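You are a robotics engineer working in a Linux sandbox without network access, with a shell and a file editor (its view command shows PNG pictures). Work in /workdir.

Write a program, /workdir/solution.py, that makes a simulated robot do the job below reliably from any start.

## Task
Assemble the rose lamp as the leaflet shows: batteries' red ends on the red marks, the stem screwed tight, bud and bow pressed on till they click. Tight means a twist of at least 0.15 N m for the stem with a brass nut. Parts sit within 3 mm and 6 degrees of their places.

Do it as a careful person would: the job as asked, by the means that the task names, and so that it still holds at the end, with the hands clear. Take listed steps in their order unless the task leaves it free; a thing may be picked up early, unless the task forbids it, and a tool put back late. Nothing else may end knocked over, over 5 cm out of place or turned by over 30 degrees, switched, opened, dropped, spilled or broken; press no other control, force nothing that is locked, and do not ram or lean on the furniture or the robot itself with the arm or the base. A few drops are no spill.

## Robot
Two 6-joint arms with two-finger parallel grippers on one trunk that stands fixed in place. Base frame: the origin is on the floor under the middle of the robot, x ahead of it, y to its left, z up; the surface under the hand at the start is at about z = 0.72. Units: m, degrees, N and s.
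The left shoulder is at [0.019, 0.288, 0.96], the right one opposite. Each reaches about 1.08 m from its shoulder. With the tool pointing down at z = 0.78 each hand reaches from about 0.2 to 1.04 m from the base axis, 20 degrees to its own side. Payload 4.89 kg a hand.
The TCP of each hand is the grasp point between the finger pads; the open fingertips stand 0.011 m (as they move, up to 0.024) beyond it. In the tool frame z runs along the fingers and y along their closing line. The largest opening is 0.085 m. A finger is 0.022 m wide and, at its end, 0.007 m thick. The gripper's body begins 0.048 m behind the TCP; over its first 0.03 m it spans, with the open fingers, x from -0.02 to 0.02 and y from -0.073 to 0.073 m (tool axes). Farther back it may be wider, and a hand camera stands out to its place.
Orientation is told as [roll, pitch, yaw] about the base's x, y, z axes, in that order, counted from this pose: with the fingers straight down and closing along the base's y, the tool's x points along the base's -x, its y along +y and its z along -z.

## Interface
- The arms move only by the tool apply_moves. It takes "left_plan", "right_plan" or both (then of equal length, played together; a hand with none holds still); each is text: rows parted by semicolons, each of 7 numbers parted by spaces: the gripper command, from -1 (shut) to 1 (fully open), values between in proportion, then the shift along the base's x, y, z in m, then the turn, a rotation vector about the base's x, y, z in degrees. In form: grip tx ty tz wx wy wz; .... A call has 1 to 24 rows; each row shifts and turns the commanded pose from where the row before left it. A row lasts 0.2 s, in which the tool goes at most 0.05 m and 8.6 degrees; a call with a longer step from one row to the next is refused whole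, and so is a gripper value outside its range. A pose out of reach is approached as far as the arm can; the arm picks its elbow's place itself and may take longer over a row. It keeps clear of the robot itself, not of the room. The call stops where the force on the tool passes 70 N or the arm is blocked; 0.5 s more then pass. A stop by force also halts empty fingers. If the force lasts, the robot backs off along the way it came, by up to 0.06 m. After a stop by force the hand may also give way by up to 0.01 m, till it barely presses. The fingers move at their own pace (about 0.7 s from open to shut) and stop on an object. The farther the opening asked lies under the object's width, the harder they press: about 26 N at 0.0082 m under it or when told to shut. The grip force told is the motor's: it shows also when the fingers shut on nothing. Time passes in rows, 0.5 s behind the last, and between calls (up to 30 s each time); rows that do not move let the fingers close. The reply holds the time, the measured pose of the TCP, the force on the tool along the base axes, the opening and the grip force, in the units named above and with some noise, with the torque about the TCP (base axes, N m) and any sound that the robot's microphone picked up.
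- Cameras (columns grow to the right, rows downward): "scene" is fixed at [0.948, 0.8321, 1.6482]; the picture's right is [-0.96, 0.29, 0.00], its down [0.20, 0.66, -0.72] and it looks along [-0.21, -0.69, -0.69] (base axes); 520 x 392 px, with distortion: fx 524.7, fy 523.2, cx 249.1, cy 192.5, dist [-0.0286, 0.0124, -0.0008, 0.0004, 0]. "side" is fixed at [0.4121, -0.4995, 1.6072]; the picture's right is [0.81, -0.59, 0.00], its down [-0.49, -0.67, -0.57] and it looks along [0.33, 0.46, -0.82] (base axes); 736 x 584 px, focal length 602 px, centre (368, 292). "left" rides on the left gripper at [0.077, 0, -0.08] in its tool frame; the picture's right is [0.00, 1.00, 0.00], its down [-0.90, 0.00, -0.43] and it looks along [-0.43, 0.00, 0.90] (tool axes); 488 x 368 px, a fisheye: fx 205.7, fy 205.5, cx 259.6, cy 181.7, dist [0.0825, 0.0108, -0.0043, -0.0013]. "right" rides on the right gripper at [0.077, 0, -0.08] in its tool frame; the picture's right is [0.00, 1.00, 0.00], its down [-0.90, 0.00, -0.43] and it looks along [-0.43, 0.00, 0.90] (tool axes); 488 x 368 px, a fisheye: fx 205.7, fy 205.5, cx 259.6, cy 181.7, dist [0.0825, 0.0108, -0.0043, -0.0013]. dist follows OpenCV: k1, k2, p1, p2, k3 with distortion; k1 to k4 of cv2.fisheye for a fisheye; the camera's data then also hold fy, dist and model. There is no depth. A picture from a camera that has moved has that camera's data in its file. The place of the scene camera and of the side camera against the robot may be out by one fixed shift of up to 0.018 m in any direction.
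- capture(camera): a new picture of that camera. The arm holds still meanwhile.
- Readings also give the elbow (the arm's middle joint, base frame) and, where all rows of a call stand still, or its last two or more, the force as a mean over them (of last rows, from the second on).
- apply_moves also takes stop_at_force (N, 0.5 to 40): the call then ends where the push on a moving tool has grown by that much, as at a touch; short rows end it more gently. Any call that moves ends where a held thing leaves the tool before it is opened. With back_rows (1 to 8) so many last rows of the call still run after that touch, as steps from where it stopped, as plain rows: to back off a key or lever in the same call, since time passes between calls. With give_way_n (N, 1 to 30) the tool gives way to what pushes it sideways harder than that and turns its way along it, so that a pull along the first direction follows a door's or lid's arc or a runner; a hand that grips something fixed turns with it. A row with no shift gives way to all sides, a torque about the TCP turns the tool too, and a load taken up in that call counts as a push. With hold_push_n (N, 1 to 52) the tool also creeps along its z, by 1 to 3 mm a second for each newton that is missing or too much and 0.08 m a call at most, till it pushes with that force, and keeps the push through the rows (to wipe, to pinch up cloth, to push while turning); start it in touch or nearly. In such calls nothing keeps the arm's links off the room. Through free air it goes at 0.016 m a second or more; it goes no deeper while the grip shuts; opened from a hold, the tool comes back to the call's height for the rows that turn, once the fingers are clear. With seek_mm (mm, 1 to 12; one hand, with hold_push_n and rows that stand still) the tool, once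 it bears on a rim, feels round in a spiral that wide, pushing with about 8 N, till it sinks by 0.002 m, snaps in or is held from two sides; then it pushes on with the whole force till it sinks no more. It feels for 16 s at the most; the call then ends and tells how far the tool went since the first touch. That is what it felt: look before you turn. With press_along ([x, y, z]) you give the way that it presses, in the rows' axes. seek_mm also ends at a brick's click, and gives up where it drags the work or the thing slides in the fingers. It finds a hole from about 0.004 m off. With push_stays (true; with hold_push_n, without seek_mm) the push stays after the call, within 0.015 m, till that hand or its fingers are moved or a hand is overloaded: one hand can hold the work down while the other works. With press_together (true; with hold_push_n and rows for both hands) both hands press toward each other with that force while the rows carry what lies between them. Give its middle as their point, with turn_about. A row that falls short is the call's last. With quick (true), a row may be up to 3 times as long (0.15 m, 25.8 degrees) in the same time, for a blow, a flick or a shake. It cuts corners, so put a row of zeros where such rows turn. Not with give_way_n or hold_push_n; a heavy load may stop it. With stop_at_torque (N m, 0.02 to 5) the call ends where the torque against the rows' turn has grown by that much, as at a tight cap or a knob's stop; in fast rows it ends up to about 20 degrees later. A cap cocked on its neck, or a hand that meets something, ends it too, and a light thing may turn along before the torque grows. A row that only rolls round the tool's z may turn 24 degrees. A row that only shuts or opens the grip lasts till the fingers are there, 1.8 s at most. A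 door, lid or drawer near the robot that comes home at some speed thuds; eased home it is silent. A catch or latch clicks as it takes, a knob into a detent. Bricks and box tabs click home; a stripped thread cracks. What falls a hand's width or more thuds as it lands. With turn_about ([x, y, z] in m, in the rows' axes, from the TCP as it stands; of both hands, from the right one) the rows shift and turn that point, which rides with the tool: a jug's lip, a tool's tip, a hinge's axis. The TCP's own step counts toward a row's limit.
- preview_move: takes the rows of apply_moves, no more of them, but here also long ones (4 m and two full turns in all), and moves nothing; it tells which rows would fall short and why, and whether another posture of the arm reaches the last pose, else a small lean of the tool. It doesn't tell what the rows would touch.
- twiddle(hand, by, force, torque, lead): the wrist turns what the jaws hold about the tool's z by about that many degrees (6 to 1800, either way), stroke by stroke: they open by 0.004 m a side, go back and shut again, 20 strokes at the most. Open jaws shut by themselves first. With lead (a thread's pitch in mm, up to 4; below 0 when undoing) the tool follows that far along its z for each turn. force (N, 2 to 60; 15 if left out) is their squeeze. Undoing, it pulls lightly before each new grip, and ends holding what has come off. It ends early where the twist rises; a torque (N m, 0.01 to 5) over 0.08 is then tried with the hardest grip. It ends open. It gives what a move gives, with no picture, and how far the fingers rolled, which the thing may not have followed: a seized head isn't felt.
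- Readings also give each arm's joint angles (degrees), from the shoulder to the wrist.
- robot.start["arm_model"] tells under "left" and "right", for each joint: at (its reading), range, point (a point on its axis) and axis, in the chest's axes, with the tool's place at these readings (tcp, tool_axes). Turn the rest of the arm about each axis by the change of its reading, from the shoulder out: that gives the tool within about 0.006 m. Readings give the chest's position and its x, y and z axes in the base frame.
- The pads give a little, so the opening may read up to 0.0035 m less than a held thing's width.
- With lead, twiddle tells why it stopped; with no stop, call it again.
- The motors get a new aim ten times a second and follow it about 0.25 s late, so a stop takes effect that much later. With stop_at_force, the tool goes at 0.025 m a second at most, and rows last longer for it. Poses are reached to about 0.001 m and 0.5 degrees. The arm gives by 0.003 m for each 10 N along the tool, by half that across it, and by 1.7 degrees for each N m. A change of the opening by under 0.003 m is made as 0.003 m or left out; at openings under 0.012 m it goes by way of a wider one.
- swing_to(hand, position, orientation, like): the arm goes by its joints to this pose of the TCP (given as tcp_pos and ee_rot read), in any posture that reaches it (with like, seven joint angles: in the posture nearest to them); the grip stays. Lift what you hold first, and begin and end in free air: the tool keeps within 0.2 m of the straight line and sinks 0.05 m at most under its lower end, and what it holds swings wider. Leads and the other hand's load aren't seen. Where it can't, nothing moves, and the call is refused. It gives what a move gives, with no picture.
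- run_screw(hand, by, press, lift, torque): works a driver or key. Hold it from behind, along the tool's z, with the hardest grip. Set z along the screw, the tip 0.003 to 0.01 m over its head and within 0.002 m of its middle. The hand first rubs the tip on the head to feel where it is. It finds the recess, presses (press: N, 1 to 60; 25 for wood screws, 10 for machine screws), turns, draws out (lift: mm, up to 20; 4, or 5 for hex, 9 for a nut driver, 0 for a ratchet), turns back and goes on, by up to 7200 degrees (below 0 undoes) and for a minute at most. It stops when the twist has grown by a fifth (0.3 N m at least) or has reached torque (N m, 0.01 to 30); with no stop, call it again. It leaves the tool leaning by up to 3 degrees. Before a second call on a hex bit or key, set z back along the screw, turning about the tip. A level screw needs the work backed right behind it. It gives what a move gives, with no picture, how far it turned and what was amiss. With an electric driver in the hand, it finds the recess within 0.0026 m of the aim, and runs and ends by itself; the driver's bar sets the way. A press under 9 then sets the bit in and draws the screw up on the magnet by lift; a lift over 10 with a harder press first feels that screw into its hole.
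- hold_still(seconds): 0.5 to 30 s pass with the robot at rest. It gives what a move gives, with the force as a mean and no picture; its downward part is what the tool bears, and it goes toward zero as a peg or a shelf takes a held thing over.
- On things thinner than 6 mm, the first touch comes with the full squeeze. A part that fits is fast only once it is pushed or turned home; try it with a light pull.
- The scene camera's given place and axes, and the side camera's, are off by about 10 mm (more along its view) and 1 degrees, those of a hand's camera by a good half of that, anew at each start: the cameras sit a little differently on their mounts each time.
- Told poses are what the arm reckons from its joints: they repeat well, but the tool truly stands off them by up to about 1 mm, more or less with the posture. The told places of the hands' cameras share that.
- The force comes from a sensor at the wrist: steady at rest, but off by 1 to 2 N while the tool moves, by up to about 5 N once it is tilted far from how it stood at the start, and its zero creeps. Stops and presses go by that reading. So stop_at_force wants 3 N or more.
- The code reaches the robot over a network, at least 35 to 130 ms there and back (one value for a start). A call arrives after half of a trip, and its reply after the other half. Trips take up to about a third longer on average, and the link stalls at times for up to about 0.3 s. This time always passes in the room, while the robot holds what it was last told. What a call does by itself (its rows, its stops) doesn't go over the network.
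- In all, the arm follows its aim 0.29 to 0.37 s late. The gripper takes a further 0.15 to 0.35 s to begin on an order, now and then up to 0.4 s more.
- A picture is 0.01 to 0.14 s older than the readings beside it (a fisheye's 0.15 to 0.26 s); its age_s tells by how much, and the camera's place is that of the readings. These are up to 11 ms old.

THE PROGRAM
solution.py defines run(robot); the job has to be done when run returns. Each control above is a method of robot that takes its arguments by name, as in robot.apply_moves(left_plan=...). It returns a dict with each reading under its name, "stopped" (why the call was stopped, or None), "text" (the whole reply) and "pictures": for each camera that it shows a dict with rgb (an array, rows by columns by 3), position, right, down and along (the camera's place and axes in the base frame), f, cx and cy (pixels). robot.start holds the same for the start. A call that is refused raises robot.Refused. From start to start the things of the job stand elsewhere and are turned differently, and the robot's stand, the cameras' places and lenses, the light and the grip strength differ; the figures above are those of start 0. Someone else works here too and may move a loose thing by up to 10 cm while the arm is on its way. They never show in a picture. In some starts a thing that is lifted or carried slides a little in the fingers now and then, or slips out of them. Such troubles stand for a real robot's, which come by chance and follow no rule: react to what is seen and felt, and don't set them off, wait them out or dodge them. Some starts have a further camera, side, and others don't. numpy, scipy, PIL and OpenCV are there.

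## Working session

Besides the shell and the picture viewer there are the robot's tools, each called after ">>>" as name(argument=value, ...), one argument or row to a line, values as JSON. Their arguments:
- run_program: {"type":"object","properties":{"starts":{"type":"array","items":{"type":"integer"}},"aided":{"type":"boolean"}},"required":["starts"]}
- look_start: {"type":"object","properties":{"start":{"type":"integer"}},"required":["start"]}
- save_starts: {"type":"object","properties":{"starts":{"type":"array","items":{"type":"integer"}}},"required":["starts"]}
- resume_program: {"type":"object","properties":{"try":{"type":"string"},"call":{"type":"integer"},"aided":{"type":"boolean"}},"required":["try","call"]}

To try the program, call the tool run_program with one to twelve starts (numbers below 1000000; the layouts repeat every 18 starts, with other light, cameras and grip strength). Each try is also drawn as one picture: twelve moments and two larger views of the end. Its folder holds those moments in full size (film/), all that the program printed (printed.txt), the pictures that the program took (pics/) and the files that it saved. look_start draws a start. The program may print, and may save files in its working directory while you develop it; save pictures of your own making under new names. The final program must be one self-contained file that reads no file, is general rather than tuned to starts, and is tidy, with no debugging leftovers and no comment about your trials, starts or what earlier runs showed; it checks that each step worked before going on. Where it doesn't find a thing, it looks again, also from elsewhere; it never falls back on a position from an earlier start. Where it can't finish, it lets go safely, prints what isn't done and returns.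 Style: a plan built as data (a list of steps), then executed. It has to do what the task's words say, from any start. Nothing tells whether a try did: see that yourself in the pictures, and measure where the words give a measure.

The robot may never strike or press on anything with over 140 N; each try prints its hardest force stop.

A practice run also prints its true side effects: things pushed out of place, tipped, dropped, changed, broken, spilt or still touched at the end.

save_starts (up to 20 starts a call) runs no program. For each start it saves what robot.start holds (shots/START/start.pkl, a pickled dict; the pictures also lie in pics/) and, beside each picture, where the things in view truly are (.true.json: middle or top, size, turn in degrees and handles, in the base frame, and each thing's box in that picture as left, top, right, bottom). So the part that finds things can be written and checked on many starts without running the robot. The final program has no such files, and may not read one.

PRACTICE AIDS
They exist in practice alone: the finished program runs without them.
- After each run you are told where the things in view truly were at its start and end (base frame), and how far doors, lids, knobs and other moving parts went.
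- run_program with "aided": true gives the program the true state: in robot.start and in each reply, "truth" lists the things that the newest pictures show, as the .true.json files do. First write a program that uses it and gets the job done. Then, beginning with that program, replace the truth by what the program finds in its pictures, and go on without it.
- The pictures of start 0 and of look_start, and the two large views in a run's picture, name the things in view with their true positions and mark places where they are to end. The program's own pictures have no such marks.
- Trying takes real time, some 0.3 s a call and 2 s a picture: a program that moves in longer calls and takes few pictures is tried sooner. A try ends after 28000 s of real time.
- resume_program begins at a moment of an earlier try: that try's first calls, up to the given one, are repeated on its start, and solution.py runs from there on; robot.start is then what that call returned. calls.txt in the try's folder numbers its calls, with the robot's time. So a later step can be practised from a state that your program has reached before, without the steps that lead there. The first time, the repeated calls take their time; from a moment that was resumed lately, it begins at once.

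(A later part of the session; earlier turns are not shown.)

>>> run_program(
  starts=[3,4,7,9,10,11,12,13,14,15,16,17],
  aided=true,
)

```text
start 3: the program ran to its end; ended at 2093 s after 1068 calls; force stops 0; side effects: none; picture: runs/039_start3/film.png
truly, at the start (base frame, m): round lamp base middle [0.82, -0.01, 0.745], turned -109.0 degrees; white battery with a red end middle [0.711, -0.162, 0.727], turned 75.0 degrees; white battery with a red end middle [0.779, -0.146, 0.727], turned -129.0 degrees; moss green cover middle [0.944, -0.27, 0.729], turned -9.0 degrees; sleeve with two leaves middle [0.647, 0.045, 0.737], turned -81.0 degrees; pale green calyx middle [0.664, 0.162, 0.728], turned -175.0 degrees; wide red petal cup middle [0.774, 0.164, 0.747], turned 100.0 degrees; narrow pink petal cup middle [0.879, 0.178, 0.739], turned -43.0 degrees; clear dome middle [0.729, -0.273, 0.813], turned -87.0 degrees; stem with a brass nut middle [0.664, 0.285, 0.728], turned 156.0 degrees; cream light bud middle [0.868, 0.35, 0.729], turned 166.0 degrees; purple rosette bow middle [0.631, -0.144, 0.732], turned 159.0 degrees; gold grooved post middle [0.785, 0.355, 0.812], turned -180.0 degrees; yellow posy middle [0.73, 0.355, 0.754], turned -90.0 degrees; gold grooved post middle [0.785, 0.435, 0.812], turned -180.0 degrees; yellow posy middle [0.73, 0.435, 0.754], turned -90.0 degrees
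truly, at the end (base frame, m): round lamp base middle [0.821, -0.01, 0.745], turned -118.0 degrees; white battery with a red end middle [0.846, -0.023, 0.735], turned 62.0 degrees; white battery with a red end middle [0.796, 0.003, 0.735], turned -118.0 degrees; moss green cover middle [0.821, -0.011, 0.752], turned -46.0 degrees; sleeve with two leaves middle [0.821, -0.01, 0.791], turned -104.0 degrees; pale green calyx middle [0.819, -0.012, 0.816], turned -126.0 degrees; wide red petal cup middle [0.821, -0.01, 0.839], turned 25.0 degrees; narrow pink petal cup middle [0.82, -0.01, 0.849], turned 8.0 degrees; clear dome middle [0.821, -0.01, 0.84], turned 77.0 degrees; stem with a brass nut middle [0.821, -0.01, 0.803], turned 152.0 degrees; cream light bud middle [0.821, -0.01, 0.861], turned 72.0 degrees; purple rosette bow middle [0.821, -0.01, 0.939], turned 72.0 degrees; pink flower crown middle [0.67, 0.6, 0.751], turned -90.0 degrees; white name card middle [0.67, 0.395, 0.745], turned -90.0 degrees; yellow posy middle [0.73, 0.435, 0.754], turned -90.0 degrees; folded teal t-shirt middle [0.75, -0.522, 0.751], turned -89.0 degrees
Setback at 'lay in the first battery': the first battery slipped out of the fingers.
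Setback at 'lay in the first battery': the first battery slipped out of the fingers.
Setback at 'slide the leaf sleeve on': the leaf sleeve has slid in the fingers.
Setback at 'put the dome on': the dome slipped out of the fingers.

start 4: the program ran to its end; ended at 2101 s after 1104 calls; force stops 0; side effects: none; picture: runs/039_start4/film.png
truly, at the start (base frame, m): round lamp base middle [0.83, -0.083, 0.745], turned 73.0 degrees; white battery with a red end middle [0.681, -0.109, 0.727], turned -100.0 degrees; white battery with a red end middle [0.948, -0.086, 0.727], turned -44.0 degrees; moss green cover middle [0.91, -0.347, 0.729], turned -9.0 degrees; sleeve with two leaves middle [0.84, 0.103, 0.747], turned -151.0 degrees; pale green calyx middle [0.705, 0.191, 0.728], turned -138.0 degrees; wide red petal cup middle [0.931, 0.245, 0.737], turned 5.0 degrees; narrow pink petal cup middle [0.678, 0.016, 0.739], turned -4.0 degrees; clear dome middle [0.744, -0.305, 0.813], turned 99.0 degrees; stem with a brass nut middle [0.745, 0.088, 0.733], turned 131.0 degrees; cream light bud middle [0.914, -0.225, 0.729], turned -39.0 degrees; purple rosette bow middle [0.664, -0.188, 0.732], turned -100.0 degrees; gold grooved post middle [0.835, 0.305, 0.812], turned -180.0 degrees; yellow posy middle [0.78, 0.305, 0.754], turned -90.0 degrees; gold grooved post middle [0.835, 0.385, 0.812], turned -180.0 degrees; white name card middle [0.72, 0.345, 0.745], turned -90.0 degrees
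truly, at the end (base frame, m): round lamp base middle [0.828, -0.083, 0.745], turned 61.0 degrees; white battery with a red end middle [0.803, -0.069, 0.735], turned -119.0 degrees; white battery with a red end middle [0.853, -0.096, 0.735], turned 61.0 degrees; moss green cover middle [0.829, -0.082, 0.752], turned -35.0 degrees; sleeve with two leaves middle [0.829, -0.083, 0.791], turned -91.0 degrees; pale green calyx middle [0.827, -0.081, 0.816], turned 117.0 degrees; wide red petal cup middle [0.828, -0.082, 0.839], turned -57.0 degrees; narrow pink petal cup middle [0.828, -0.082, 0.849], turned -53.0 degrees; clear dome middle [0.829, -0.082, 0.84], turned 12.0 degrees; stem with a brass nut middle [0.828, -0.083, 0.803], turned 72.0 degrees; cream light bud middle [0.828, -0.083, 0.861], turned -75.0 degrees; purple rosette bow middle [0.829, -0.082, 0.939], turned -168.0 degrees; pink flower crown middle [0.72, 0.55, 0.751], turned -90.0 degrees; white name card middle [0.72, 0.345, 0.745], turned -90.0 degrees; yellow posy middle [0.78, 0.385, 0.754], turned -90.0 degrees
Setback at 'put the cover in': the cover slipped out of the fingers.
Setback at 'slide the calyx on': the lamp is not under the calyx.
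Setback at 'slide the calyx on': the calyx has slid in the fingers.

start 7: the program ran to its end; ended at 2144 s after 1073 calls; force stops 0; side effects: none; picture: runs/039_start7/film.png
truly, at the start (base frame, m): round lamp base middle [0.841, -0.133, 0.745], turned -86.0 degrees; white battery with a red end middle [0.723, -0.114, 0.727], turned -90.0 degrees; white battery with a red end middle [0.662, 0.011, 0.727], turned -167.0 degrees; moss green cover middle [0.852, -0.369, 0.729], turned -171.0 degrees; sleeve with two leaves middle [0.647, 0.089, 0.737], turned -28.0 degrees; pale green calyx middle [0.864, 0.063, 0.729], turned 130.0 degrees; wide red petal cup middle [0.676, 0.175, 0.737], turned 63.0 degrees; narrow pink petal cup middle [0.679, -0.077, 0.745], turned -89.0 degrees; clear dome middle [0.699, -0.357, 0.813], turned 30.0 degrees; stem with a brass nut middle [0.769, 0.098, 0.739], turned -47.0 degrees; cream light bud middle [0.701, -0.209, 0.729], turned 174.0 degrees; purple rosette bow middle [0.831, -0.244, 0.732], turned -167.0 degrees; gold grooved post middle [0.785, 0.255, 0.812], turned -180.0 degrees; yellow posy middle [0.73, 0.255, 0.754], turned -90.0 degrees; white name card middle [0.67, 0.295, 0.745], turned -90.0 degrees; gold grooved post middle [0.785, 0.335, 0.812], turned -180.0 degrees
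truly, at the end (base frame, m): round lamp base middle [0.847, -0.137, 0.745], turned -98.0 degrees; white battery with a red end middle [0.819, -0.134, 0.735], turned -98.0 degrees; white battery with a red end middle [0.875, -0.142, 0.735], turned 82.0 degrees; moss green cover middle [0.847, -0.138, 0.752], turned -169.0 degrees; sleeve with two leaves middle [0.847, -0.137, 0.791], turned -34.0 degrees; pale green calyx middle [0.847, -0.136, 0.816], turned 71.0 degrees; wide red petal cup middle [0.847, -0.137, 0.839], turned 83.0 degrees; narrow pink petal cup middle [0.847, -0.138, 0.849], turned -158.0 degrees; clear dome middle [0.847, -0.138, 0.84], turned -57.0 degrees; stem with a brass nut middle [0.847, -0.137, 0.803], turned 62.0 degrees; cream light bud middle [0.847, -0.137, 0.861], turned -102.0 degrees; purple rosette bow middle [0.847, -0.138, 0.939], turned -168.0 degrees; pink flower crown middle [0.67, 0.5, 0.751], turned -90.0 degrees; white name card middle [0.67, 0.295, 0.745], turned -90.0 degrees; yellow posy middle [0.73, 0.335, 0.754], turned -90.0 degrees; folded teal t-shirt middle [0.75, -0.622, 0.751], turned -89.0 degrees
Setback at 'slide the calyx on': the fingers did not close well on the calyx.
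Setback at 'slide the calyx on': the fingers did not close well on the calyx.
Setback at 'slide the pink cup on': the lamp is not under the pink cup.

start 9: the program ran to its end; ended at 1553 s after 756 calls; force stops 0; side effects: none; picture: runs/039_start9/film.png
truly, at the start (base frame, m): round lamp base middle [0.765, -0.211, 0.745], turned -88.0 degrees; white battery with a red end middle [0.597, -0.019, 0.727], turned 45.0 degrees; white battery with a red end middle [0.854, -0.172, 0.727], turned 88.0 degrees; moss green cover middle [0.764, -0.351, 0.729], turned -83.0 degrees; sleeve with two leaves middle [0.631, -0.147, 0.743], turned 173.0 degrees; pale green calyx middle [0.644, -0.341, 0.728], turned 36.0 degrees; wide red petal cup middle [0.821, 0.06, 0.739], turned 79.0 degrees; narrow pink petal cup middle [0.793, 0.209, 0.739], turned 127.0 degrees; clear dome middle [0.623, -0.445, 0.813], turned 3.0 degrees; stem with a brass nut middle [0.764, -0.067, 0.739], turned -24.0 degrees; cream light bud middle [0.682, -0.276, 0.729], turned 129.0 degrees; purple rosette bow middle [0.815, -0.452, 0.732], turned 98.0 degrees; gold grooved post middle [0.735, 0.205, 0.812], turned -180.0 degrees; yellow posy middle [0.68, 0.205, 0.754], turned -90.0 degrees; gold grooved post middle [0.735, 0.285, 0.812], turned -180.0 degrees; white name card middle [0.62, 0.245, 0.745], turned -90.0 degrees
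truly, at the end (base frame, m): round lamp base middle [0.761, -0.209, 0.745], turned -110.0 degrees; white battery with a red end middle [0.788, -0.218, 0.735], turned 70.0 degrees; white battery with a red end middle [0.735, -0.2, 0.735], turned -110.0 degrees; moss green cover middle [0.761, -0.209, 0.752], turned -89.0 degrees; sleeve with two leaves middle [0.761, -0.21, 0.791], turned 177.0 degrees; pale green calyx middle [0.649, -0.387, 0.728], turned -67.0 degrees; wide red petal cup middle [0.821, 0.06, 0.739], turned 79.0 degrees; narrow pink petal cup middle [0.793, 0.209, 0.739], turned 127.0 degrees; clear dome middle [0.622, -0.453, 0.813], turned 2.0 degrees; stem with a brass nut middle [0.761, -0.209, 0.803], turned 52.0 degrees; cream light bud middle [0.682, -0.276, 0.729], turned 129.0 degrees; purple rosette bow middle [0.815, -0.452, 0.732], turned 98.0 degrees; pink flower crown middle [0.62, 0.45, 0.751], turned -90.0 degrees; red lettered panel middle [0.618, 0.705, 0.759], turned -90.0 degrees; folded teal t-shirt middle [0.7, -0.672, 0.751], turned -89.0 degrees; yellow posy middle [0.68, 0.285, 0.754], turned -90.0 degrees
Setback at 'tighten the stem': the base turns along with the nut.
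Setback at 'slide the calyx on': the right arm was stopped: stopped in row 3 (right hand): the held thing left the tool; the commanded pose is now the measured one.
Setback at 'slide the calyx on': the fingers did not close well on the calyx.
Setback at 'slide the calyx on': the fingers did not close well on the calyx.
Setback at 'slide the calyx on': the fingers did not close well on the calyx.
Setback at 'slide the calyx on': the fingers did not close well on the calyx.
Setback at 'slide the calyx on': no hand can get at the calyx.
Setback at 'slide the calyx on': no hand can get at the calyx.
Setback at 'slide the calyx on': no hand can get at the calyx.
Setback at 'slide the calyx on': the fingers did not close well on the calyx.
Setback at 'slide the calyx on': the calyx was not found.
Not done: slide the calyx on; slide the red cup on; slide the pink cup on; press the bud on; put the dome on; press the bow on.

start 10: the program ran to its end; ended at 2068 s after 1033 calls; force stops 0; side effects: none; picture: runs/039_start10/film.png
truly, at the start (base frame, m): round lamp base middle [0.837, -0.147, 0.745], turned -101.0 degrees; white battery with a red end middle [0.772, -0.052, 0.727], turned 174.0 degrees; white battery with a red end middle [0.683, 0.003, 0.727], turned -25.0 degrees; moss green cover middle [0.843, -0.332, 0.729], turned -124.0 degrees; sleeve with two leaves middle [0.875, 0.092, 0.737], turned 166.0 degrees; pale green calyx middle [0.672, 0.042, 0.728], turned 162.0 degrees; wide red petal cup middle [0.658, 0.142, 0.737], turned -135.0 degrees; narrow pink petal cup middle [0.834, -0.023, 0.749], turned -6.0 degrees; clear dome middle [0.684, -0.381, 0.813], turned -85.0 degrees; stem with a brass nut middle [0.885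, 0.183, 0.729], turned -130.0 degrees; cream light bud middle [0.626, -0.126, 0.729], turned -146.0 degrees; purple rosette bow middle [0.721, -0.272, 0.732], turned -73.0 degrees; gold grooved post middle [0.785, 0.255, 0.812], turned -180.0 degrees; yellow posy middle [0.73, 0.255, 0.754], turned -90.0 degrees; white name card middle [0.67, 0.295, 0.745], turned -90.0 degrees; gold grooved post middle [0.785, 0.335, 0.812], turned -180.0 degrees
truly, at the end (base frame, m): round lamp base middle [0.84, -0.151, 0.745], turned -113.0 degrees; white battery with a red end middle [0.865, -0.162, 0.735], turned 67.0 degrees; white battery with a red end middle [0.814, -0.14, 0.735], turned -113.0 degrees; moss green cover middle [0.84, -0.151, 0.752], turned -138.0 degrees; sleeve with two leaves middle [0.839, -0.151, 0.791], turned 143.0 degrees; pale green calyx middle [0.838, -0.149, 0.816], turned 128.0 degrees; wide red petal cup middle [0.84, -0.151, 0.839], turned 174.0 degrees; narrow pink petal cup middle [0.84, -0.151, 0.849], turned 23.0 degrees; clear dome middle [0.839, -0.152, 0.84], turned 173.0 degrees; stem with a brass nut middle [0.84, -0.151, 0.803], turned -89.0 degrees; cream light bud middle [0.84, -0.151, 0.861], turned -129.0 degrees; purple rosette bow middle [0.839, -0.152, 0.939], turned -122.0 degrees; pink flower crown middle [0.67, 0.5, 0.751], turned -90.0 degrees; white name card middle [0.67, 0.295, 0.745], turned -90.0 degrees; yellow posy middle [0.73, 0.335, 0.754], turned -90.0 degrees; folded teal t-shirt middle [0.75, -0.622, 0.751], turned -89.0 degrees
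Setback at 'slide the calyx on': the lamp is not under the calyx.

start 11: the program ran to its end; ended at 2221 s after 1078 calls; force stops 0; side effects: none; picture: runs/039_start11/film.png
truly, at the start (base frame, m): round lamp base middle [0.881, -0.101, 0.745], turned -91.0 degrees; white battery with a red end middle [0.681, -0.002, 0.727], turned -76.0 degrees; white battery with a red end middle [0.78, -0.03, 0.727], turned -134.0 degrees; moss green cover middle [0.895, -0.25, 0.729], turned -90.0 degrees; sleeve with two leaves middle [0.791, 0.096, 0.747], turned 118.0 degrees; pale green calyx middle [0.691, 0.169, 0.728], turned 154.0 degrees; wide red petal cup middle [0.875, 0.153, 0.747], turned 149.0 degrees; narrow pink petal cup middle [0.709, 0.078, 0.739], turned 132.0 degrees; clear dome middle [0.756, -0.317, 0.813], turned 168.0 degrees; stem with a brass nut middle [0.89, 0.278, 0.728], turned 177.0 degrees; cream light bud middle [0.763, 0.22, 0.739], turned -88.0 degrees; purple rosette bow middle [0.774, -0.166, 0.732], turned 85.0 degrees; gold grooved post middle [0.835, 0.305, 0.812], turned -180.0 degrees; gold grooved post middle [0.835, 0.385, 0.812], turned -180.0 degrees; yellow posy middle [0.78, 0.305, 0.754], turned -90.0 degrees; yellow posy middle [0.78, 0.385, 0.754], turned -90.0 degrees
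truly, at the end (base frame, m): round lamp base middle [0.875, -0.102, 0.745], turned -98.0 degrees; white battery with a red end middle [0.847, -0.099, 0.735], turned -98.0 degrees; white battery with a red end middle [0.902, -0.106, 0.735], turned 82.0 degrees; moss green cover middle [0.875, -0.103, 0.752], turned -126.0 degrees; sleeve with two leaves middle [0.874, -0.102, 0.791], turned 93.0 degrees; pale green calyx middle [0.873, -0.102, 0.816], turned 176.0 degrees; wide red petal cup middle [0.874, -0.102, 0.839], turned 84.0 degrees; narrow pink petal cup middle [0.874, -0.102, 0.849], turned 41.0 degrees; clear dome middle [0.756, -0.317, 0.813], turned 168.0 degrees; stem with a brass nut middle [0.875, -0.102, 0.803], turned 48.0 degrees; cream light bud middle [0.704, 0.138, 0.729], turned -117.0 degrees; purple rosette bow middle [0.774, -0.166, 0.732], turned 85.0 degrees; pink flower crown middle [0.72, 0.55, 0.751], turned -90.0 degrees; white name card middle [0.72, 0.345, 0.745], turned -90.0 degrees; yellow posy middle [0.78, 0.385, 0.754], turned -90.0 degrees
Setback at 'screw the stem on': something is in the way of the stem.
Setback at 'press the bud on': the bud has moved.
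Setback at 'press the bud on': there is no free place to look from.
Setback at 'press the bud on': there is no free place to look from.
Setback at 'press the bud on': there is no free place to look from.
Setback at 'press the bud on': there is no free place to look from.
Setback at 'press the bud on': there is no free place to look from.
Setback at 'press the bud on': there is no free place to look from.
Setback at 'press the bud on': there is no free place to look from.
Setback at 'press the bud on': there is no free place to look from.
Setback at 'press the bud on': there is no free place to look from.
Not done: press the bud on; put the dome on; press the bow on.

start 12: the program ran to its end; ended at 1517 s after 757 calls; force stops 1, the hardest at 70 N; side effects: none; picture: runs/039_start12/film.png
truly, at the start (base frame, m): round lamp base middle [0.8, -0.19, 0.745], turned -90.0 degrees; white battery with a red end middle [0.644, -0.151, 0.727], turned 98.0 degrees; white battery with a red end middle [0.674, -0.438, 0.727], turned 117.0 degrees; moss green cover middle [0.862, -0.328, 0.729], turned 2.0 degrees; sleeve with two leaves middle [0.925, 0.166, 0.737], turned 62.0 degrees; pale green calyx middle [0.656, 0.121, 0.728], turned -102.0 degrees; wide red petal cup middle [0.756, 0.061, 0.747], turned -91.0 degrees; narrow pink petal cup middle [0.664, -0.003, 0.739], turned -60.0 degrees; clear dome middle [0.774, -0.466, 0.813], turned 169.0 degrees; stem with a brass nut middle [0.737, -0.033, 0.742], turned -76.0 degrees; cream light bud middle [0.867, -0.1, 0.729], turned 72.0 degrees; purple rosette bow middle [0.746, -0.318, 0.732], turned -66.0 degrees; white name card middle [0.67, 0.245, 0.745], turned -90.0 degrees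; gold grooved post middle [0.785, 0.205, 0.812], turned -180.0 degrees; yellow posy middle [0.73, 0.205, 0.754], turned -90.0 degrees; gold grooved post middle [0.785, 0.285, 0.812], turned -180.0 degrees
truly, at the end (base frame, m): round lamp base middle [0.799, -0.194, 0.745], turned -106.0 degrees; moss green cover middle [0.8, -0.195, 0.752], turned 4.0 degrees; sleeve with two leaves middle [0.659, 0.18, 0.73], turned 11.0 degrees; pale green calyx middle [0.656, 0.121, 0.728], turned -102.0 degrees; wide red petal cup middle [0.756, 0.061, 0.747], turned -91.0 degrees; narrow pink petal cup middle [0.664, -0.003, 0.739], turned -60.0 degrees; clear dome middle [0.774, -0.466, 0.813], turned 169.0 degrees; stem with a brass nut middle [0.799, -0.194, 0.803], turned 118.0 degrees; cream light bud middle [0.867, -0.1, 0.729], turned 72.0 degrees; purple rosette bow middle [0.746, -0.318, 0.732], turned -66.0 degrees; pink flower crown middle [0.67, 0.45, 0.751], turned -90.0 degrees; red lettered panel middle [0.668, 0.705, 0.759], turned -90.0 degrees; white name card middle [0.67, 0.245, 0.745], turned -90.0 degrees; yellow posy middle [0.73, 0.285, 0.754], turned -90.0 degrees; folded teal t-shirt middle [0.75, -0.672, 0.751], turned -89.0 degrees; blue lettered panel middle [0.732, 0.705, 0.759], turned -90.0 degrees
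Setback at 'lay in the first battery': the fingers did not close well on the first battery.
Setback at 'lay in the second battery': the second battery has moved.
Setback at 'slide the leaf sleeve on': something is in the way of the leaf sleeve.
Setback at 'slide the leaf sleeve on': something is in the way of the leaf sleeve.
Setback at 'slide the leaf sleeve on': something is in the way of the leaf sleeve.
Setback at 'slide the leaf sleeve on': something is in the way of the leaf sleeve.
Setback at 'slide the leaf sleeve on': something is in the way of the leaf sleeve.
Setback at 'slide the leaf sleeve on': something is in the way of the leaf sleeve.
Setback at 'slide the leaf sleeve on': something is in the way of the leaf sleeve.
Setback at 'slide the leaf sleeve on': something is in the way of the leaf sleeve.
Setback at 'slide the leaf sleeve on': something is in the way of the leaf sleeve.
Setback at 'slide the leaf sleeve on': something is in the way of the leaf sleeve.
Not done: slide the leaf sleeve on; slide the calyx on; slide the red cup on; slide the pink cup on; press the bud on; put the dome on; press the bow on.

start 13: the program ran to its end; ended at 1041 s after 539 calls; force stops 0; side effects: none; picture: runs/039_start13/film.png
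truly, at the start (base frame, m): round lamp base middle [0.786, -0.118, 0.745], turned -109.0 degrees; white battery with a red end middle [0.89, 0.125, 0.727], turned 45.0 degrees; white battery with a red end middle [0.885, -0.003, 0.727], turned 2.0 degrees; moss green cover middle [0.895, -0.301, 0.729], turned -136.0 degrees; sleeve with two leaves middle [0.649, 0.12, 0.737], turned 132.0 degrees; pale green calyx middle [0.785, 0.022, 0.738], turned 51.0 degrees; wide red petal cup middle [0.744, 0.142, 0.748], turned -116.0 degrees; narrow pink petal cup middle [0.648, 0.253, 0.739], turned 78.0 degrees; clear dome middle [0.699, -0.328, 0.813], turned 86.0 degrees; stem with a brass nut middle [0.822, 0.102, 0.739], turned -57.0 degrees; cream light bud middle [0.882, 0.04, 0.729], turned -25.0 degrees; purple rosette bow middle [0.628, -0.083, 0.732], turned -172.0 degrees; gold grooved post middle [0.785, 0.305, 0.812], turned -180.0 degrees; yellow posy middle [0.73, 0.305, 0.754], turned -90.0 degrees; white name card middle [0.67, 0.345, 0.745], turned -90.0 degrees; folded teal t-shirt middle [0.75, -0.572, 0.751], turned -89.0 degrees
truly, at the end (base frame, m): round lamp base middle [0.788, -0.118, 0.745], turned -109.0 degrees; white battery with a red end middle [0.762, -0.109, 0.735], turned -109.0 degrees; white battery with a red end middle [0.815, -0.127, 0.735], turned 71.0 degrees; moss green cover middle [0.788, -0.118, 0.752], turned -122.0 degrees; sleeve with two leaves middle [0.649, 0.12, 0.737], turned 132.0 degrees; pale green calyx middle [0.785, 0.022, 0.738], turned 51.0 degrees; wide red petal cup middle [0.744, 0.142, 0.748], turned -116.0 degrees; narrow pink petal cup middle [0.648, 0.253, 0.739], turned 78.0 degrees; clear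 dome middle [0.699, -0.328, 0.813], turned 86.0 degrees; stem with a brass nut middle [0.718, -0.037, 0.729], turned -151.0 degrees; cream light bud middle [0.882, 0.04, 0.729], turned -25.0 degrees; purple rosette bow middle [0.628, -0.083, 0.732], turned -172.0 degrees; pink flower crown middle [0.67, 0.55, 0.751], turned -90.0 degrees; white name card middle [0.67, 0.345, 0.745], turned -90.0 degrees; yellow posy middle [0.73, 0.385, 0.754], turned -90.0 degrees; folded teal t-shirt middle [0.75, -0.572, 0.751], turned -89.0 degrees
Setback at 'screw the stem on': something is in the way of the stem.
Setback at 'screw the stem on': there is no free place to look from.
Setback at 'screw the stem on': there is no free place to look from.
Setback at 'screw the stem on': there is no free place to look from.
Setback at 'screw the stem on': there is no free place to look from.
Setback at 'screw the stem on': there is no free place to look from.
Setback at 'screw the stem on': there is no free place to look from.
Setback at 'screw the stem on': there is no free place to look from.
Setback at 'screw the stem on': there is no free place to look from.
Setback at 'screw the stem on': there is no free place to look from.
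Not done: screw the stem on; tighten the stem; slide the leaf sleeve on; slide the calyx on; slide the red cup on; slide the pink cup on; press the bud on; put the dome on; press the bow on.

start 14: the program ran to its end; ended at 2269 s after 1145 calls; force stops 1, the hardest at 84 N; side effects: none; picture: runs/039_start14/film.png
truly, at the start (base frame, m): round lamp base middle [0.766, -0.088, 0.745], turned -72.0 degrees; white battery with a red end middle [0.635, -0.145, 0.73], turned -34.0 degrees; white battery with a red end middle [0.878, -0.107, 0.727], turned -77.0 degrees; moss green cover middle [0.933, -0.323, 0.729], turned 95.0 degrees; sleeve with two leaves middle [0.648, 0.203, 0.737], turned -161.0 degrees; pale green calyx middle [0.629, 0.037, 0.728], turned 48.0 degrees; wide red petal cup middle [0.871, 0.065, 0.738], turned -158.0 degrees; narrow pink petal cup middle [0.635, 0.108, 0.739], turned -95.0 degrees; clear dome middle [0.698, -0.367, 0.813], turned 137.0 degrees; stem with a brass nut middle [0.922, 0.243, 0.728], turned -11.0 degrees; cream light bud middle [0.803, 0.181, 0.739], turned -103.0 degrees; purple rosette bow middle [0.788, -0.225, 0.732], turned -23.0 degrees; yellow posy middle [0.73, 0.305, 0.754], turned -90.0 degrees; gold grooved post middle [0.785, 0.305, 0.812], turned -180.0 degrees; white name card middle [0.67, 0.345, 0.745], turned -90.0 degrees; folded teal t-shirt middle [0.75, -0.572, 0.751], turned -89.0 degrees
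truly, at the end (base frame, m): round lamp base middle [0.768, -0.087, 0.745], turned -76.0 degrees; white battery with a red end middle [0.74, -0.094, 0.735], turned -77.0 degrees; white battery with a red end middle [0.795, -0.081, 0.735], turned 104.0 degrees; moss green cover middle [0.768, -0.088, 0.752], turned 104.0 degrees; sleeve with two leaves middle [0.767, -0.087, 0.791], turned -154.0 degrees; pale green calyx middle [0.769, -0.086, 0.816], turned 38.0 degrees; wide red petal cup middle [0.767, -0.088, 0.839], turned -132.0 degrees; narrow pink petal cup middle [0.767, -0.088, 0.849], turned -114.0 degrees; clear dome middle [0.768, -0.087, 0.84], turned -108.0 degrees; stem with a brass nut middle [0.768, -0.087, 0.803], turned 155.0 degrees; cream light bud middle [0.768, -0.087, 0.861], turned -66.0 degrees; purple rosette bow middle [0.768, -0.087, 0.939], turned -18.0 degrees; pink flower crown middle [0.67, 0.55, 0.751], turned -90.0 degrees; white name card middle [0.67, 0.345, 0.745], turned -90.0 degrees; yellow posy middle [0.73, 0.385, 0.754], turned -90.0 degrees; folded teal t-shirt middle [0.75, -0.572, 0.751], turned -89.0 degrees
Setback at 'screw the stem on': the stem slipped out of the fingers.
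Setback at 'screw the stem on': the spot for the stem is taken.
Setback at 'slide the calyx on': the calyx has slid in the fingers.
Setback at 'slide the calyx on': the calyx has slid in the fingers.
Setback at 'put the dome on': the right arm was stopped: stopped in row 24 (right hand): the force on the tool passed its limit at 84 N (the readings are from after the stop); the commanded pose is now the measured one.

start 15: the program ran to its end; ended at 1900 s after 912 calls; force stops 0; side effects: none; picture: runs/039_start15/film.png
truly, at the start (base frame, m): round lamp base middle [0.745, -0.16, 0.745], turned -89.0 degrees; white battery with a red end middle [0.578, -0.247, 0.727], turned 68.0 degrees; white battery with a red end middle [0.844, -0.15, 0.727], turned 124.0 degrees; moss green cover middle [0.852, -0.349, 0.729], turned 8.0 degrees; sleeve with two leaves middle [0.711, 0.016, 0.747], turned -68.0 degrees; pale green calyx middle [0.617, 0.055, 0.728], turned 45.0 degrees; wide red petal cup middle [0.837, 0.198, 0.737], turned 19.0 degrees; narrow pink petal cup middle [0.613, 0.175, 0.739], turned 101.0 degrees; clear dome middle [0.652, -0.397, 0.813], turned -128.0 degrees; stem with a brass nut middle [0.908, 0.219, 0.729], turned 95.0 degrees; cream light bud middle [0.668, -0.096, 0.729], turned 10.0 degrees; purple rosette bow middle [0.685, -0.276, 0.732], turned -84.0 degrees; gold grooved post middle [0.735, 0.255, 0.812], turned -180.0 degrees; gold grooved post middle [0.735, 0.335, 0.812], turned -180.0 degrees; yellow posy middle [0.68, 0.255, 0.754], turned -90.0 degrees; yellow posy middle [0.68, 0.335, 0.754], turned -90.0 degrees
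truly, at the end (base frame, m): round lamp base middle [0.723, -0.183, 0.745], turned -98.0 degrees; white battery with a red end middle [0.695, -0.18, 0.735], turned -98.0 degrees; white battery with a red end middle [0.751, -0.187, 0.735], turned 82.0 degrees; moss green cover middle [0.723, -0.183, 0.752], turned 15.0 degrees; sleeve with two leaves middle [0.723, -0.184, 0.791], turned -134.0 degrees; pale green calyx middle [0.725, -0.182, 0.816], turned 30.0 degrees; wide red petal cup middle [0.723, -0.183, 0.839], turned 47.0 degrees; narrow pink petal cup middle [0.722, -0.183, 0.849], turned 68.0 degrees; clear dome middle [0.723, -0.183, 0.84], turned -135.0 degrees; stem with a brass nut middle [0.723, -0.183, 0.803], turned -111.0 degrees; cream light bud middle [0.723, -0.183, 0.861], turned 4.0 degrees; purple rosette bow middle [0.723, -0.183, 0.939], turned -63.0 degrees; pink flower crown middle [0.62, 0.5, 0.751], turned -90.0 degrees; white name card middle [0.62, 0.295, 0.745], turned -90.0 degrees; yellow posy middle [0.68, 0.335, 0.754], turned -90.0 degrees; folded teal t-shirt middle [0.7, -0.622, 0.751], turned -89.0 degrees
Setback at 'slide the calyx on': the calyx has slid in the fingers.

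start 16: the program ran to its end; ended at 3292 s after 1772 calls; force stops 0; side effects: none; picture: runs/039_start16/film.png
truly, at the start (base frame, m): round lamp base middle [0.753, 0.07, 0.745], turned 179.0 degrees; white battery with a red end middle [0.595, 0.382, 0.727], turned -125.0 degrees; white battery with a red end middle [0.618, 0.196, 0.727], turned 86.0 degrees; moss green cover middle [0.831, -0.18, 0.729], turned 70.0 degrees; sleeve with two leaves middle [0.902, 0.413, 0.737], turned -34.0 degrees; pale green calyx middle [0.777, 0.36, 0.738], turned 98.0 degrees; wide red petal cup middle [0.646, 0.106, 0.74], turned -144.0 degrees; narrow pink petal cup middle [0.697, 0.394, 0.739], turned 101.0 degrees; clear dome middle [0.676, -0.204, 0.813], turned -94.0 degrees; stem with a brass nut middle [0.591, 0.274, 0.728], turned -169.0 degrees; cream light bud middle [0.83, 0.273, 0.729], turned 81.0 degrees; purple rosette bow middle [0.691, -0.101, 0.732], turned 150.0 degrees; gold grooved post middle [0.735, 0.455, 0.812], turned -180.0 degrees; yellow posy middle [0.68, 0.455, 0.754], turned -90.0 degrees; white name card middle [0.62, 0.495, 0.745], turned -90.0 degrees; folded teal t-shirt middle [0.7, -0.422, 0.751], turned -89.0 degrees
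truly, at the end (base frame, m): round lamp base middle [0.757, 0.07, 0.745], turned 172.0 degrees; white battery with a red end middle [0.752, 0.043, 0.735], turned -8.0 degrees; white battery with a red end middle [0.761, 0.098, 0.735], turned 172.0 degrees; moss green cover middle [0.756, 0.069, 0.752], turned 79.0 degrees; sleeve with two leaves middle [0.756, 0.069, 0.791], turned -56.0 degrees; pale green calyx middle [0.755, 0.071, 0.816], turned 157.0 degrees; wide red petal cup middle [0.757, 0.07, 0.839], turned -38.0 degrees; narrow pink petal cup middle [0.757, 0.07, 0.849], turned 92.0 degrees; clear dome middle [0.676, -0.204, 0.813], turned -94.0 degrees; stem with a brass nut middle [0.757, 0.07, 0.803], turned -109.0 degrees; cream light bud middle [0.83, 0.273, 0.729], turned 81.0 degrees; purple rosette bow middle [0.691, -0.101, 0.732], turned 150.0 degrees; white name card middle [0.62, 0.495, 0.745], turned -90.0 degrees; yellow posy middle [0.68, 0.535, 0.754], turned -90.0 degrees; yellow posy middle [0.68, 0.455, 0.754], turned -90.0 degrees; gold grooved post middle [0.735, 0.535, 0.812], turned -180.0 degrees
Setback at 'find the parts': not found: bud.
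Setback at 'find the parts': not found: bud.
Setback at 'lay in the second battery': no empty bay is in sight.
Setback at 'screw the stem on': the spot for the stem is taken.
Setback at 'screw the stem on': the spot for the stem is taken.
Setback at 'slide the calyx on': the spot for the calyx is taken.
Setback at 'slide the calyx on': the lamp is not under the calyx.
Setback at 'slide the red cup on': the spot for the red cup is taken.
Setback at 'slide the pink cup on': the left arm was stopped: stopped in row 4 (left hand): the held thing left the tool; the commanded pose is now the measured one.
Setback at 'press the bud on': the bud was not found.
Setback at 'press the bud on': the bud was not found.
Setback at 'press the bud on': the bud was not found.
Setback at 'press the bud on': the bud was not found.
Setback at 'press the bud on': no hand can get at the bud.
Setback at 'press the bud on': no hand can get at the bud.
Setback at 'press the bud on': no hand can get at the bud.
Setback at 'press the bud on': no hand can get at the bud.
Setback at 'press the bud on': no hand can get at the bud.
Setback at 'press the bud on': no hand can get at the bud.
Not done: press the bud on; put the dome on; press the bow on.

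start 17: the program ran to its end; ended at 909 s after 455 calls; force stops 0; side effects: none; picture: runs/039_start17/film.png
truly, at the start (base frame, m): round lamp base middle [0.759, -0.156, 0.745], turned -97.0 degrees; white battery with a red end middle [0.573, -0.394, 0.727], turned -125.0 degrees; white battery with a red end middle [0.609, -0.004, 0.727], turned -88.0 degrees; moss green cover middle [0.795, -0.3, 0.729], turned -90.0 degrees; sleeve with two leaves middle [0.653, 0.069, 0.737], turned -178.0 degrees; pale green calyx middle [0.83, -0.024, 0.728], turned -172.0 degrees; wide red petal cup middle [0.837, 0.264, 0.737], turned -135.0 degrees; narrow pink petal cup middle [0.63, 0.167, 0.739], turned -7.0 degrees; clear dome middle [0.671, -0.352, 0.813], turned -96.0 degrees; stem with a brass nut middle [0.793, 0.064, 0.739], turned 90.0 degrees; cream light bud middle [0.719, 0.136, 0.739], turned -25.0 degrees; purple rosette bow middle [0.573, -0.209, 0.732], turned 176.0 degrees; gold grooved post middle [0.735, 0.255, 0.812], turned -180.0 degrees; yellow posy middle [0.68, 0.255, 0.754], turned -90.0 degrees; white name card middle [0.62, 0.295, 0.745], turned -90.0 degrees; gold grooved post middle [0.735, 0.335, 0.812], turned -180.0 degrees
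truly, at the end (base frame, m): round lamp base middle [0.757, -0.155, 0.745], turned -97.0 degrees; white battery with a red end middle [0.573, -0.394, 0.727], turned -125.0 degrees; white battery with a red end middle [0.785, -0.159, 0.735], turned 83.0 degrees; moss green cover middle [0.795, -0.3, 0.729], turned -90.0 degrees; sleeve with two leaves middle [0.653, 0.069, 0.737], turned -178.0 degrees; pale green calyx middle [0.83, -0.024, 0.728], turned -172.0 degrees; wide red petal cup middle [0.837, 0.264, 0.737], turned -135.0 degrees; narrow pink petal cup middle [0.63, 0.167, 0.739], turned -7.0 degrees; clear dome middle [0.671, -0.352, 0.813], turned -96.0 degrees; stem with a brass nut middle [0.793, 0.064, 0.739], turned 90.0 degrees; cream light bud middle [0.719, 0.136, 0.739], turned -25.0 degrees; purple rosette bow middle [0.573, -0.209, 0.732], turned 176.0 degrees; pink flower crown middle [0.62, 0.5, 0.751], turned -90.0 degrees; white name card middle [0.62, 0.295, 0.745], turned -90.0 degrees; yellow posy middle [0.68, 0.335, 0.754], turned -90.0 degrees; folded teal t-shirt middle [0.7, -0.622, 0.751], turned -89.0 degrees
Setback at 'lay in the second battery': something is in the way of the second battery.
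Setback at 'lay in the second battery': something is in the way of the second battery.
Setback at 'lay in the second battery': something is in the way of the second battery.
Setback at 'lay in the second battery': something is in the way of the second battery.
Setback at 'lay in the second battery': something is in the way of the second battery.
Setback at 'lay in the second battery': something is in the way of the second battery.
Setback at 'lay in the second battery': something is in the way of the second battery.
Setback at 'lay in the second battery': something is in the way of the second battery.
Setback at 'lay in the second battery': the fingers did not close well on the second battery.
Setback at 'lay in the second battery': something is in the way of the second battery.
Not done: lay in the second battery; put the cover in; screw the stem on; tighten the stem; slide the leaf sleeve on; slide the calyx on; slide the red cup on; slide the pink cup on; press the bud on; put the dome on; press the bow on.
```

```bash
cd /workdir && export OMP_NUM_THREADS=1 && for s in 4 10 14 9; do echo "--- $s"; W=170 X='==' ./tl 039_start$s "Done: slide the leaf" "Done: slide the calyx" | sed 's/sight cover.*cam/sight/; s/Setback at .slide the calyx on.:/!!/' | head -32; done
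```

```text
--- 4
Done: slide the leaf sleeve on.
 579 locate calyx [0.7066 0.1923 0.7275] tilt 0 | err [ 1.6 1.3 -0.5] 0
 579 grasp right direct tilt 0 open 0.062 roll -7 cost 0.00
 593 took 0.0461 seen-hold [-0.5 -0.2 -0. ]
 596 sight [0. 0. 0.26] a 0.88 drift [-0.2 -0.3 -0. ] 
 held calyx [ 0.8973 -0.1254 0.9175] tilt 0 | err [ 2.3 -0.4 -0.5] 0
 605 feel False [-0.1 -0.3 0.4] [-0.6 0. 3.8]
!! the lamp is not under the calyx.
 613 feel False [-0.4 0.2 0.6] [-0.9 -0.3 0.4]
 615 feel True [-0.5 0.1 3. ] [-0.4 0. 0.9]
 617 put [ 0.907 -0.3 0.813] tilt 0
 626 locate calyx [ 0.9112 -0.3025 0.7275] tilt 0 | err [ 1.2 -0.5 -0.5] 0
 626 grasp right direct tilt 0 open 0.062 roll 38 cost 0.01
 638 took 0.0461 seen-hold [-1.1 0.2 0. ]
 641 sight [0. 0. 0.26] a 0.89 drift [-2.3 -0.8 -0. ] 
 held calyx [ 0.8918 -0.1327 0.9181] tilt 0 | err [ 0.8 0.3 -0.9] 4
!! the calyx has slid in the fingers.
 649 feel False [ 0.4 -0.3 0.4] [-0.2 -0.2 -0.3]
 650 feel True [-0.1 -0.2 4.3] [-0.6 0.2 0.8]
 652 put [ 0.861 -0.19 0.814] tilt 0
 661 locate calyx [ 0.8655 -0.1932 0.7275] tilt 0 | err [ 1.5 -1.2 -0.5] 0
 661 grasp right direct tilt 0 open 0.062 roll 10 cost 0.20
 673 took 0.0461 seen-hold [-0.3 0. -0. ]
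 676 sight [ 0. -0. 0.26] a 0.89 drift [0.5 0.1 0. ] 
 held calyx [ 0.8884 -0.1224 0.918 ] tilt 0 | err [ 0.4 -2.4 0. ] 0
 683 feel True [-0.3 0.2 34.6] [-0.8 0.1 1. ]
 688 feel True [-0.5 0.8 35.5] [-0.4 -0.1 0.2]
 693 feel True [-0.3 -0.3 34.8] [-0.5 -0.5 0.1]
 699 feel True [ 0.2 -0.3 0.3] [-0.3 0.1 1.4]
 704 sight [ 0. -0. 0.26] a 0.89
 712 feel True [0.2 0.3 5. ] [0.1 1. 1. ]
 713 secure True excess -2.0
--- 10
Done: slide the leaf sleeve on.
 606 locate calyx [0.6738 0.0403 0.7275] tilt 0 | err [ 1.8 -1.7 -0.5] 0
 606 grasp right direct tilt 0 open 0.062 roll 45 cost 0.02
 621 took 0.0461 seen-hold [-0.6 0.1 0. ]
 624 sight [ 0.01 -0. 0.27] a 0.92 drift [-0. -0.1 -0. ] 
 held calyx [ 0.9095 -0.1945 0.9191] tilt 0 | err [ 1.5 -0.5 0.1] 1
 631 feel True [ 0.2 -0.2 34.5] [0.4 0.4 0.2]
 636 feel True [ 0.5 -0.4 35.7] [ 0.1 0. -0.1]
 641 feel True [ 0.2 -0.4 34.6] [0.4 0.1 0. ]
 647 feel False [-0.3 -0.1 0.8] [-0.6 -0.2 5.3]
!! the lamp is not under the calyx.
 655 feel False [-0.1 0.4 -0.1] [ 0. 0.3 -0.6]
 656 feel True [0.2 0.5 3. ] [0.4 0. 0.4]
 658 put [ 0.84 -0.282 0.812] tilt 0
 667 locate calyx [ 0.8434 -0.2852 0.7275] tilt 0 | err [ 1.4 -1.2 -0.5] 0
 667 grasp right direct tilt 0 open 0.062 roll -1 cost 0.00
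 679 took 0.0461 seen-hold [ 0.1 -0.1 -0. ]
 682 sight [0.01 0. 0.27] a 0.92 drift [-0.5 -0.3 -0. ] 
 held calyx [ 0.9084 -0.1668 0.9187] tilt 0 | err [ 1.4 -0.8 -0.3] 0
 689 feel True [-0.1 0.7 34.5] [ 0.5 0.5 -0.8]
 693 feel True [ 0.1 0.1 34.4] [0.3 0.4 0.1]
 699 feel True [-0.1 0.6 0.8] [-0.2 -0.4 2. ]
 704 sight [ 0.01 -0. 0.27] a 0.91
 712 feel True [0.4 0.9 4.9] [0.1 0. 1.3]
 714 secure True excess -2.1
Done: slide the calyx on.
--- 14
Done: slide the leaf sleeve on.
 578 locate calyx [0.6217 0.0371 0.7275] tilt 0 | err [-2.3 -0.9 -0.5] 0
 578 grasp right direct tilt 0 open 0.062 roll -53 cost 0.03
 593 took 0.046 seen-hold [ 0.1 -0. -0. ]
 596 sight [ 0. -0. 0.27] a 0.78 drift [-1.8 -0.1 0. ] 
 held calyx [ 0.8025 -0.0114 0.9186] tilt 0 | err [-2.5 -1.4 -0.4] 2
!! the calyx has slid in the fingers.
 604 feel False [0.4 0.4 0.4] [ 1.3 1.5 -0.5]
 605 feel True [0.4 0.7 4.6] [1. 1.4 0. ]
 607 put [ 0.85 -0.181 0.814] tilt 1
 616 locate calyx [ 0.8531 -0.1761 0.7275] tilt 0 | err [-1.9 -1.1 -0.5] 0
 616 grasp right direct tilt 0 open 0.062 roll 89 cost 0.07
 628 took 0.0456 seen-hold [-0.2 -0.2 -0. ]
 631 sight [-0. -0. 0.27] a 0.90 drift [-2.9 -1.2 -0. ] 
 held calyx [ 0.7816 -0.1683 0.9192] tilt 0 | err [-1.4 -0.3 -2.8] 9
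!! the calyx has slid in the fingers.
 639 feel False [ 0.1 -0.4 -0.8] [ 0.5 1.2 -1.3]
 640 feel True [ 0.2 -0.6 3.8] [ 0.8 1.7 -0.7]
 642 put [ 0.854 -0.266 0.813] tilt 1
 651 locate calyx [ 0.8566 -0.2715 0.7275] tilt 0 | err [-1.4 -1.5 -0.5] 0
 651 grasp right direct tilt 0 open 0.062 roll 12 cost 0.00
 663 took 0.046 seen-hold [-0.1 0.4 0. ]
 666 sight [-0. -0. 0.27] a 0.86 drift [ 0.1 0. -0. ] 
 held calyx [ 0.8491 -0.0807 0.9181] tilt 0 | err [-0.9 -1.7 0.1] 1
 673 feel True [ 0.2 -0.1 34.7] [0.4 0.8 0.4]
 678 feel True [-0.2 -0.9 34.7] [ 0.3 1.1 -0.5]
 683 feel True [-0.6 0.3 35.1] [ 0.8 1.6 -1.3]
 688 feel True [ 0.3 0.3 35.3] [ 0.3 0.8 -0.6]
 694 feel True [ 0.5 -0.1 0.8] [1.7 0.1 1.6]
 700 sight [-0. -0. 0.27] a 0.84
 708 feel True [ 0.5 -0.4 4.3] [0.5 1.3 0.3]
 709 secure True excess -2.7
--- 9
Done: slide the leaf sleeve on.
 571 locate calyx [ 0.6431 -0.3418 0.7275] tilt 0 | err [-0.9 -0.8 -0.5] 0
 571 grasp right direct tilt 20 open 0.062 roll 75 cost 0.25
 >> 583 1204.2 ['stopped in row 3 (right hand): the held thing left the tool; the commanded pose is now the measured one']
!! the right arm was stopped: stopped in row 3 (right hand): the held thing left the tool; the commanded pose is now the measured one.
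 602 locate calyx [ 0.6559 -0.3616 0.7275] tilt 0 | err [-1.1 -1.6 -0.5] 0
 602 grasp right direct tilt 20 open 0.062 roll 134 cost 0.77
!! the fingers did not close well on the calyx.
 634 locate calyx [ 0.654 -0.3821 0.7275] tilt 0 | err [ 2. -1.1 -0.5] 0
 634 grasp right relay lean 0 tilt 30 open 0.062 roll 121 cost 0.34
 >> 644 1321.0 ['stopped in row 1 (right hand): the held thing left the tool; the commanded pose is now the measured one']
!! the fingers did not close well on the calyx.
 656 locate calyx [ 0.6466 -0.3679 0.7279] tilt 178 | err [-0.4 2.1 -0.1] 180
 656 grasp left relay lean 178 tilt 21 open 0.062 roll 52 cost 0.23
!! the fingers did not close well on the calyx.
 680 locate calyx [ 0.6434 -0.3787 0.7278] tilt 179 | err [-0.6 2.3 -0.2] 180
 680 grasp right relay lean 179 tilt 19 open 0.062 roll 104 cost 3.20
!! the fingers did not close well on the calyx.
 703 locate calyx [ 0.6424 -0.3815 0.7279] tilt 179 | err [-0.6 1.5 -0.1] 180
!! no hand can get at the calyx.
 712 locate calyx [ 0.6424 -0.3812 0.7281] tilt 178 | err [-0.6 1.8 0.1] 180
!! no hand can get at the calyx.
 721 locate calyx [ 0.6423 -0.3811 0.7281] tilt 178 | err [-0.7 1.9 0.1] 180
!! no hand can get at the calyx.
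 730 locate calyx [ 0.6424 -0.3811 0.728 ] tilt 178 | err [-0.6 1.9 -0. ] 180
 730 grasp left relay lean 178 tilt 21 open 0.062 roll 49 cost 3.12
!! the fingers did not close well on the calyx.
!! the calyx was not found.
Not done: slide the calyx on; slide the red cup on; slide the pink cup on; press the bud on; put the dome on; press the bow on.
```

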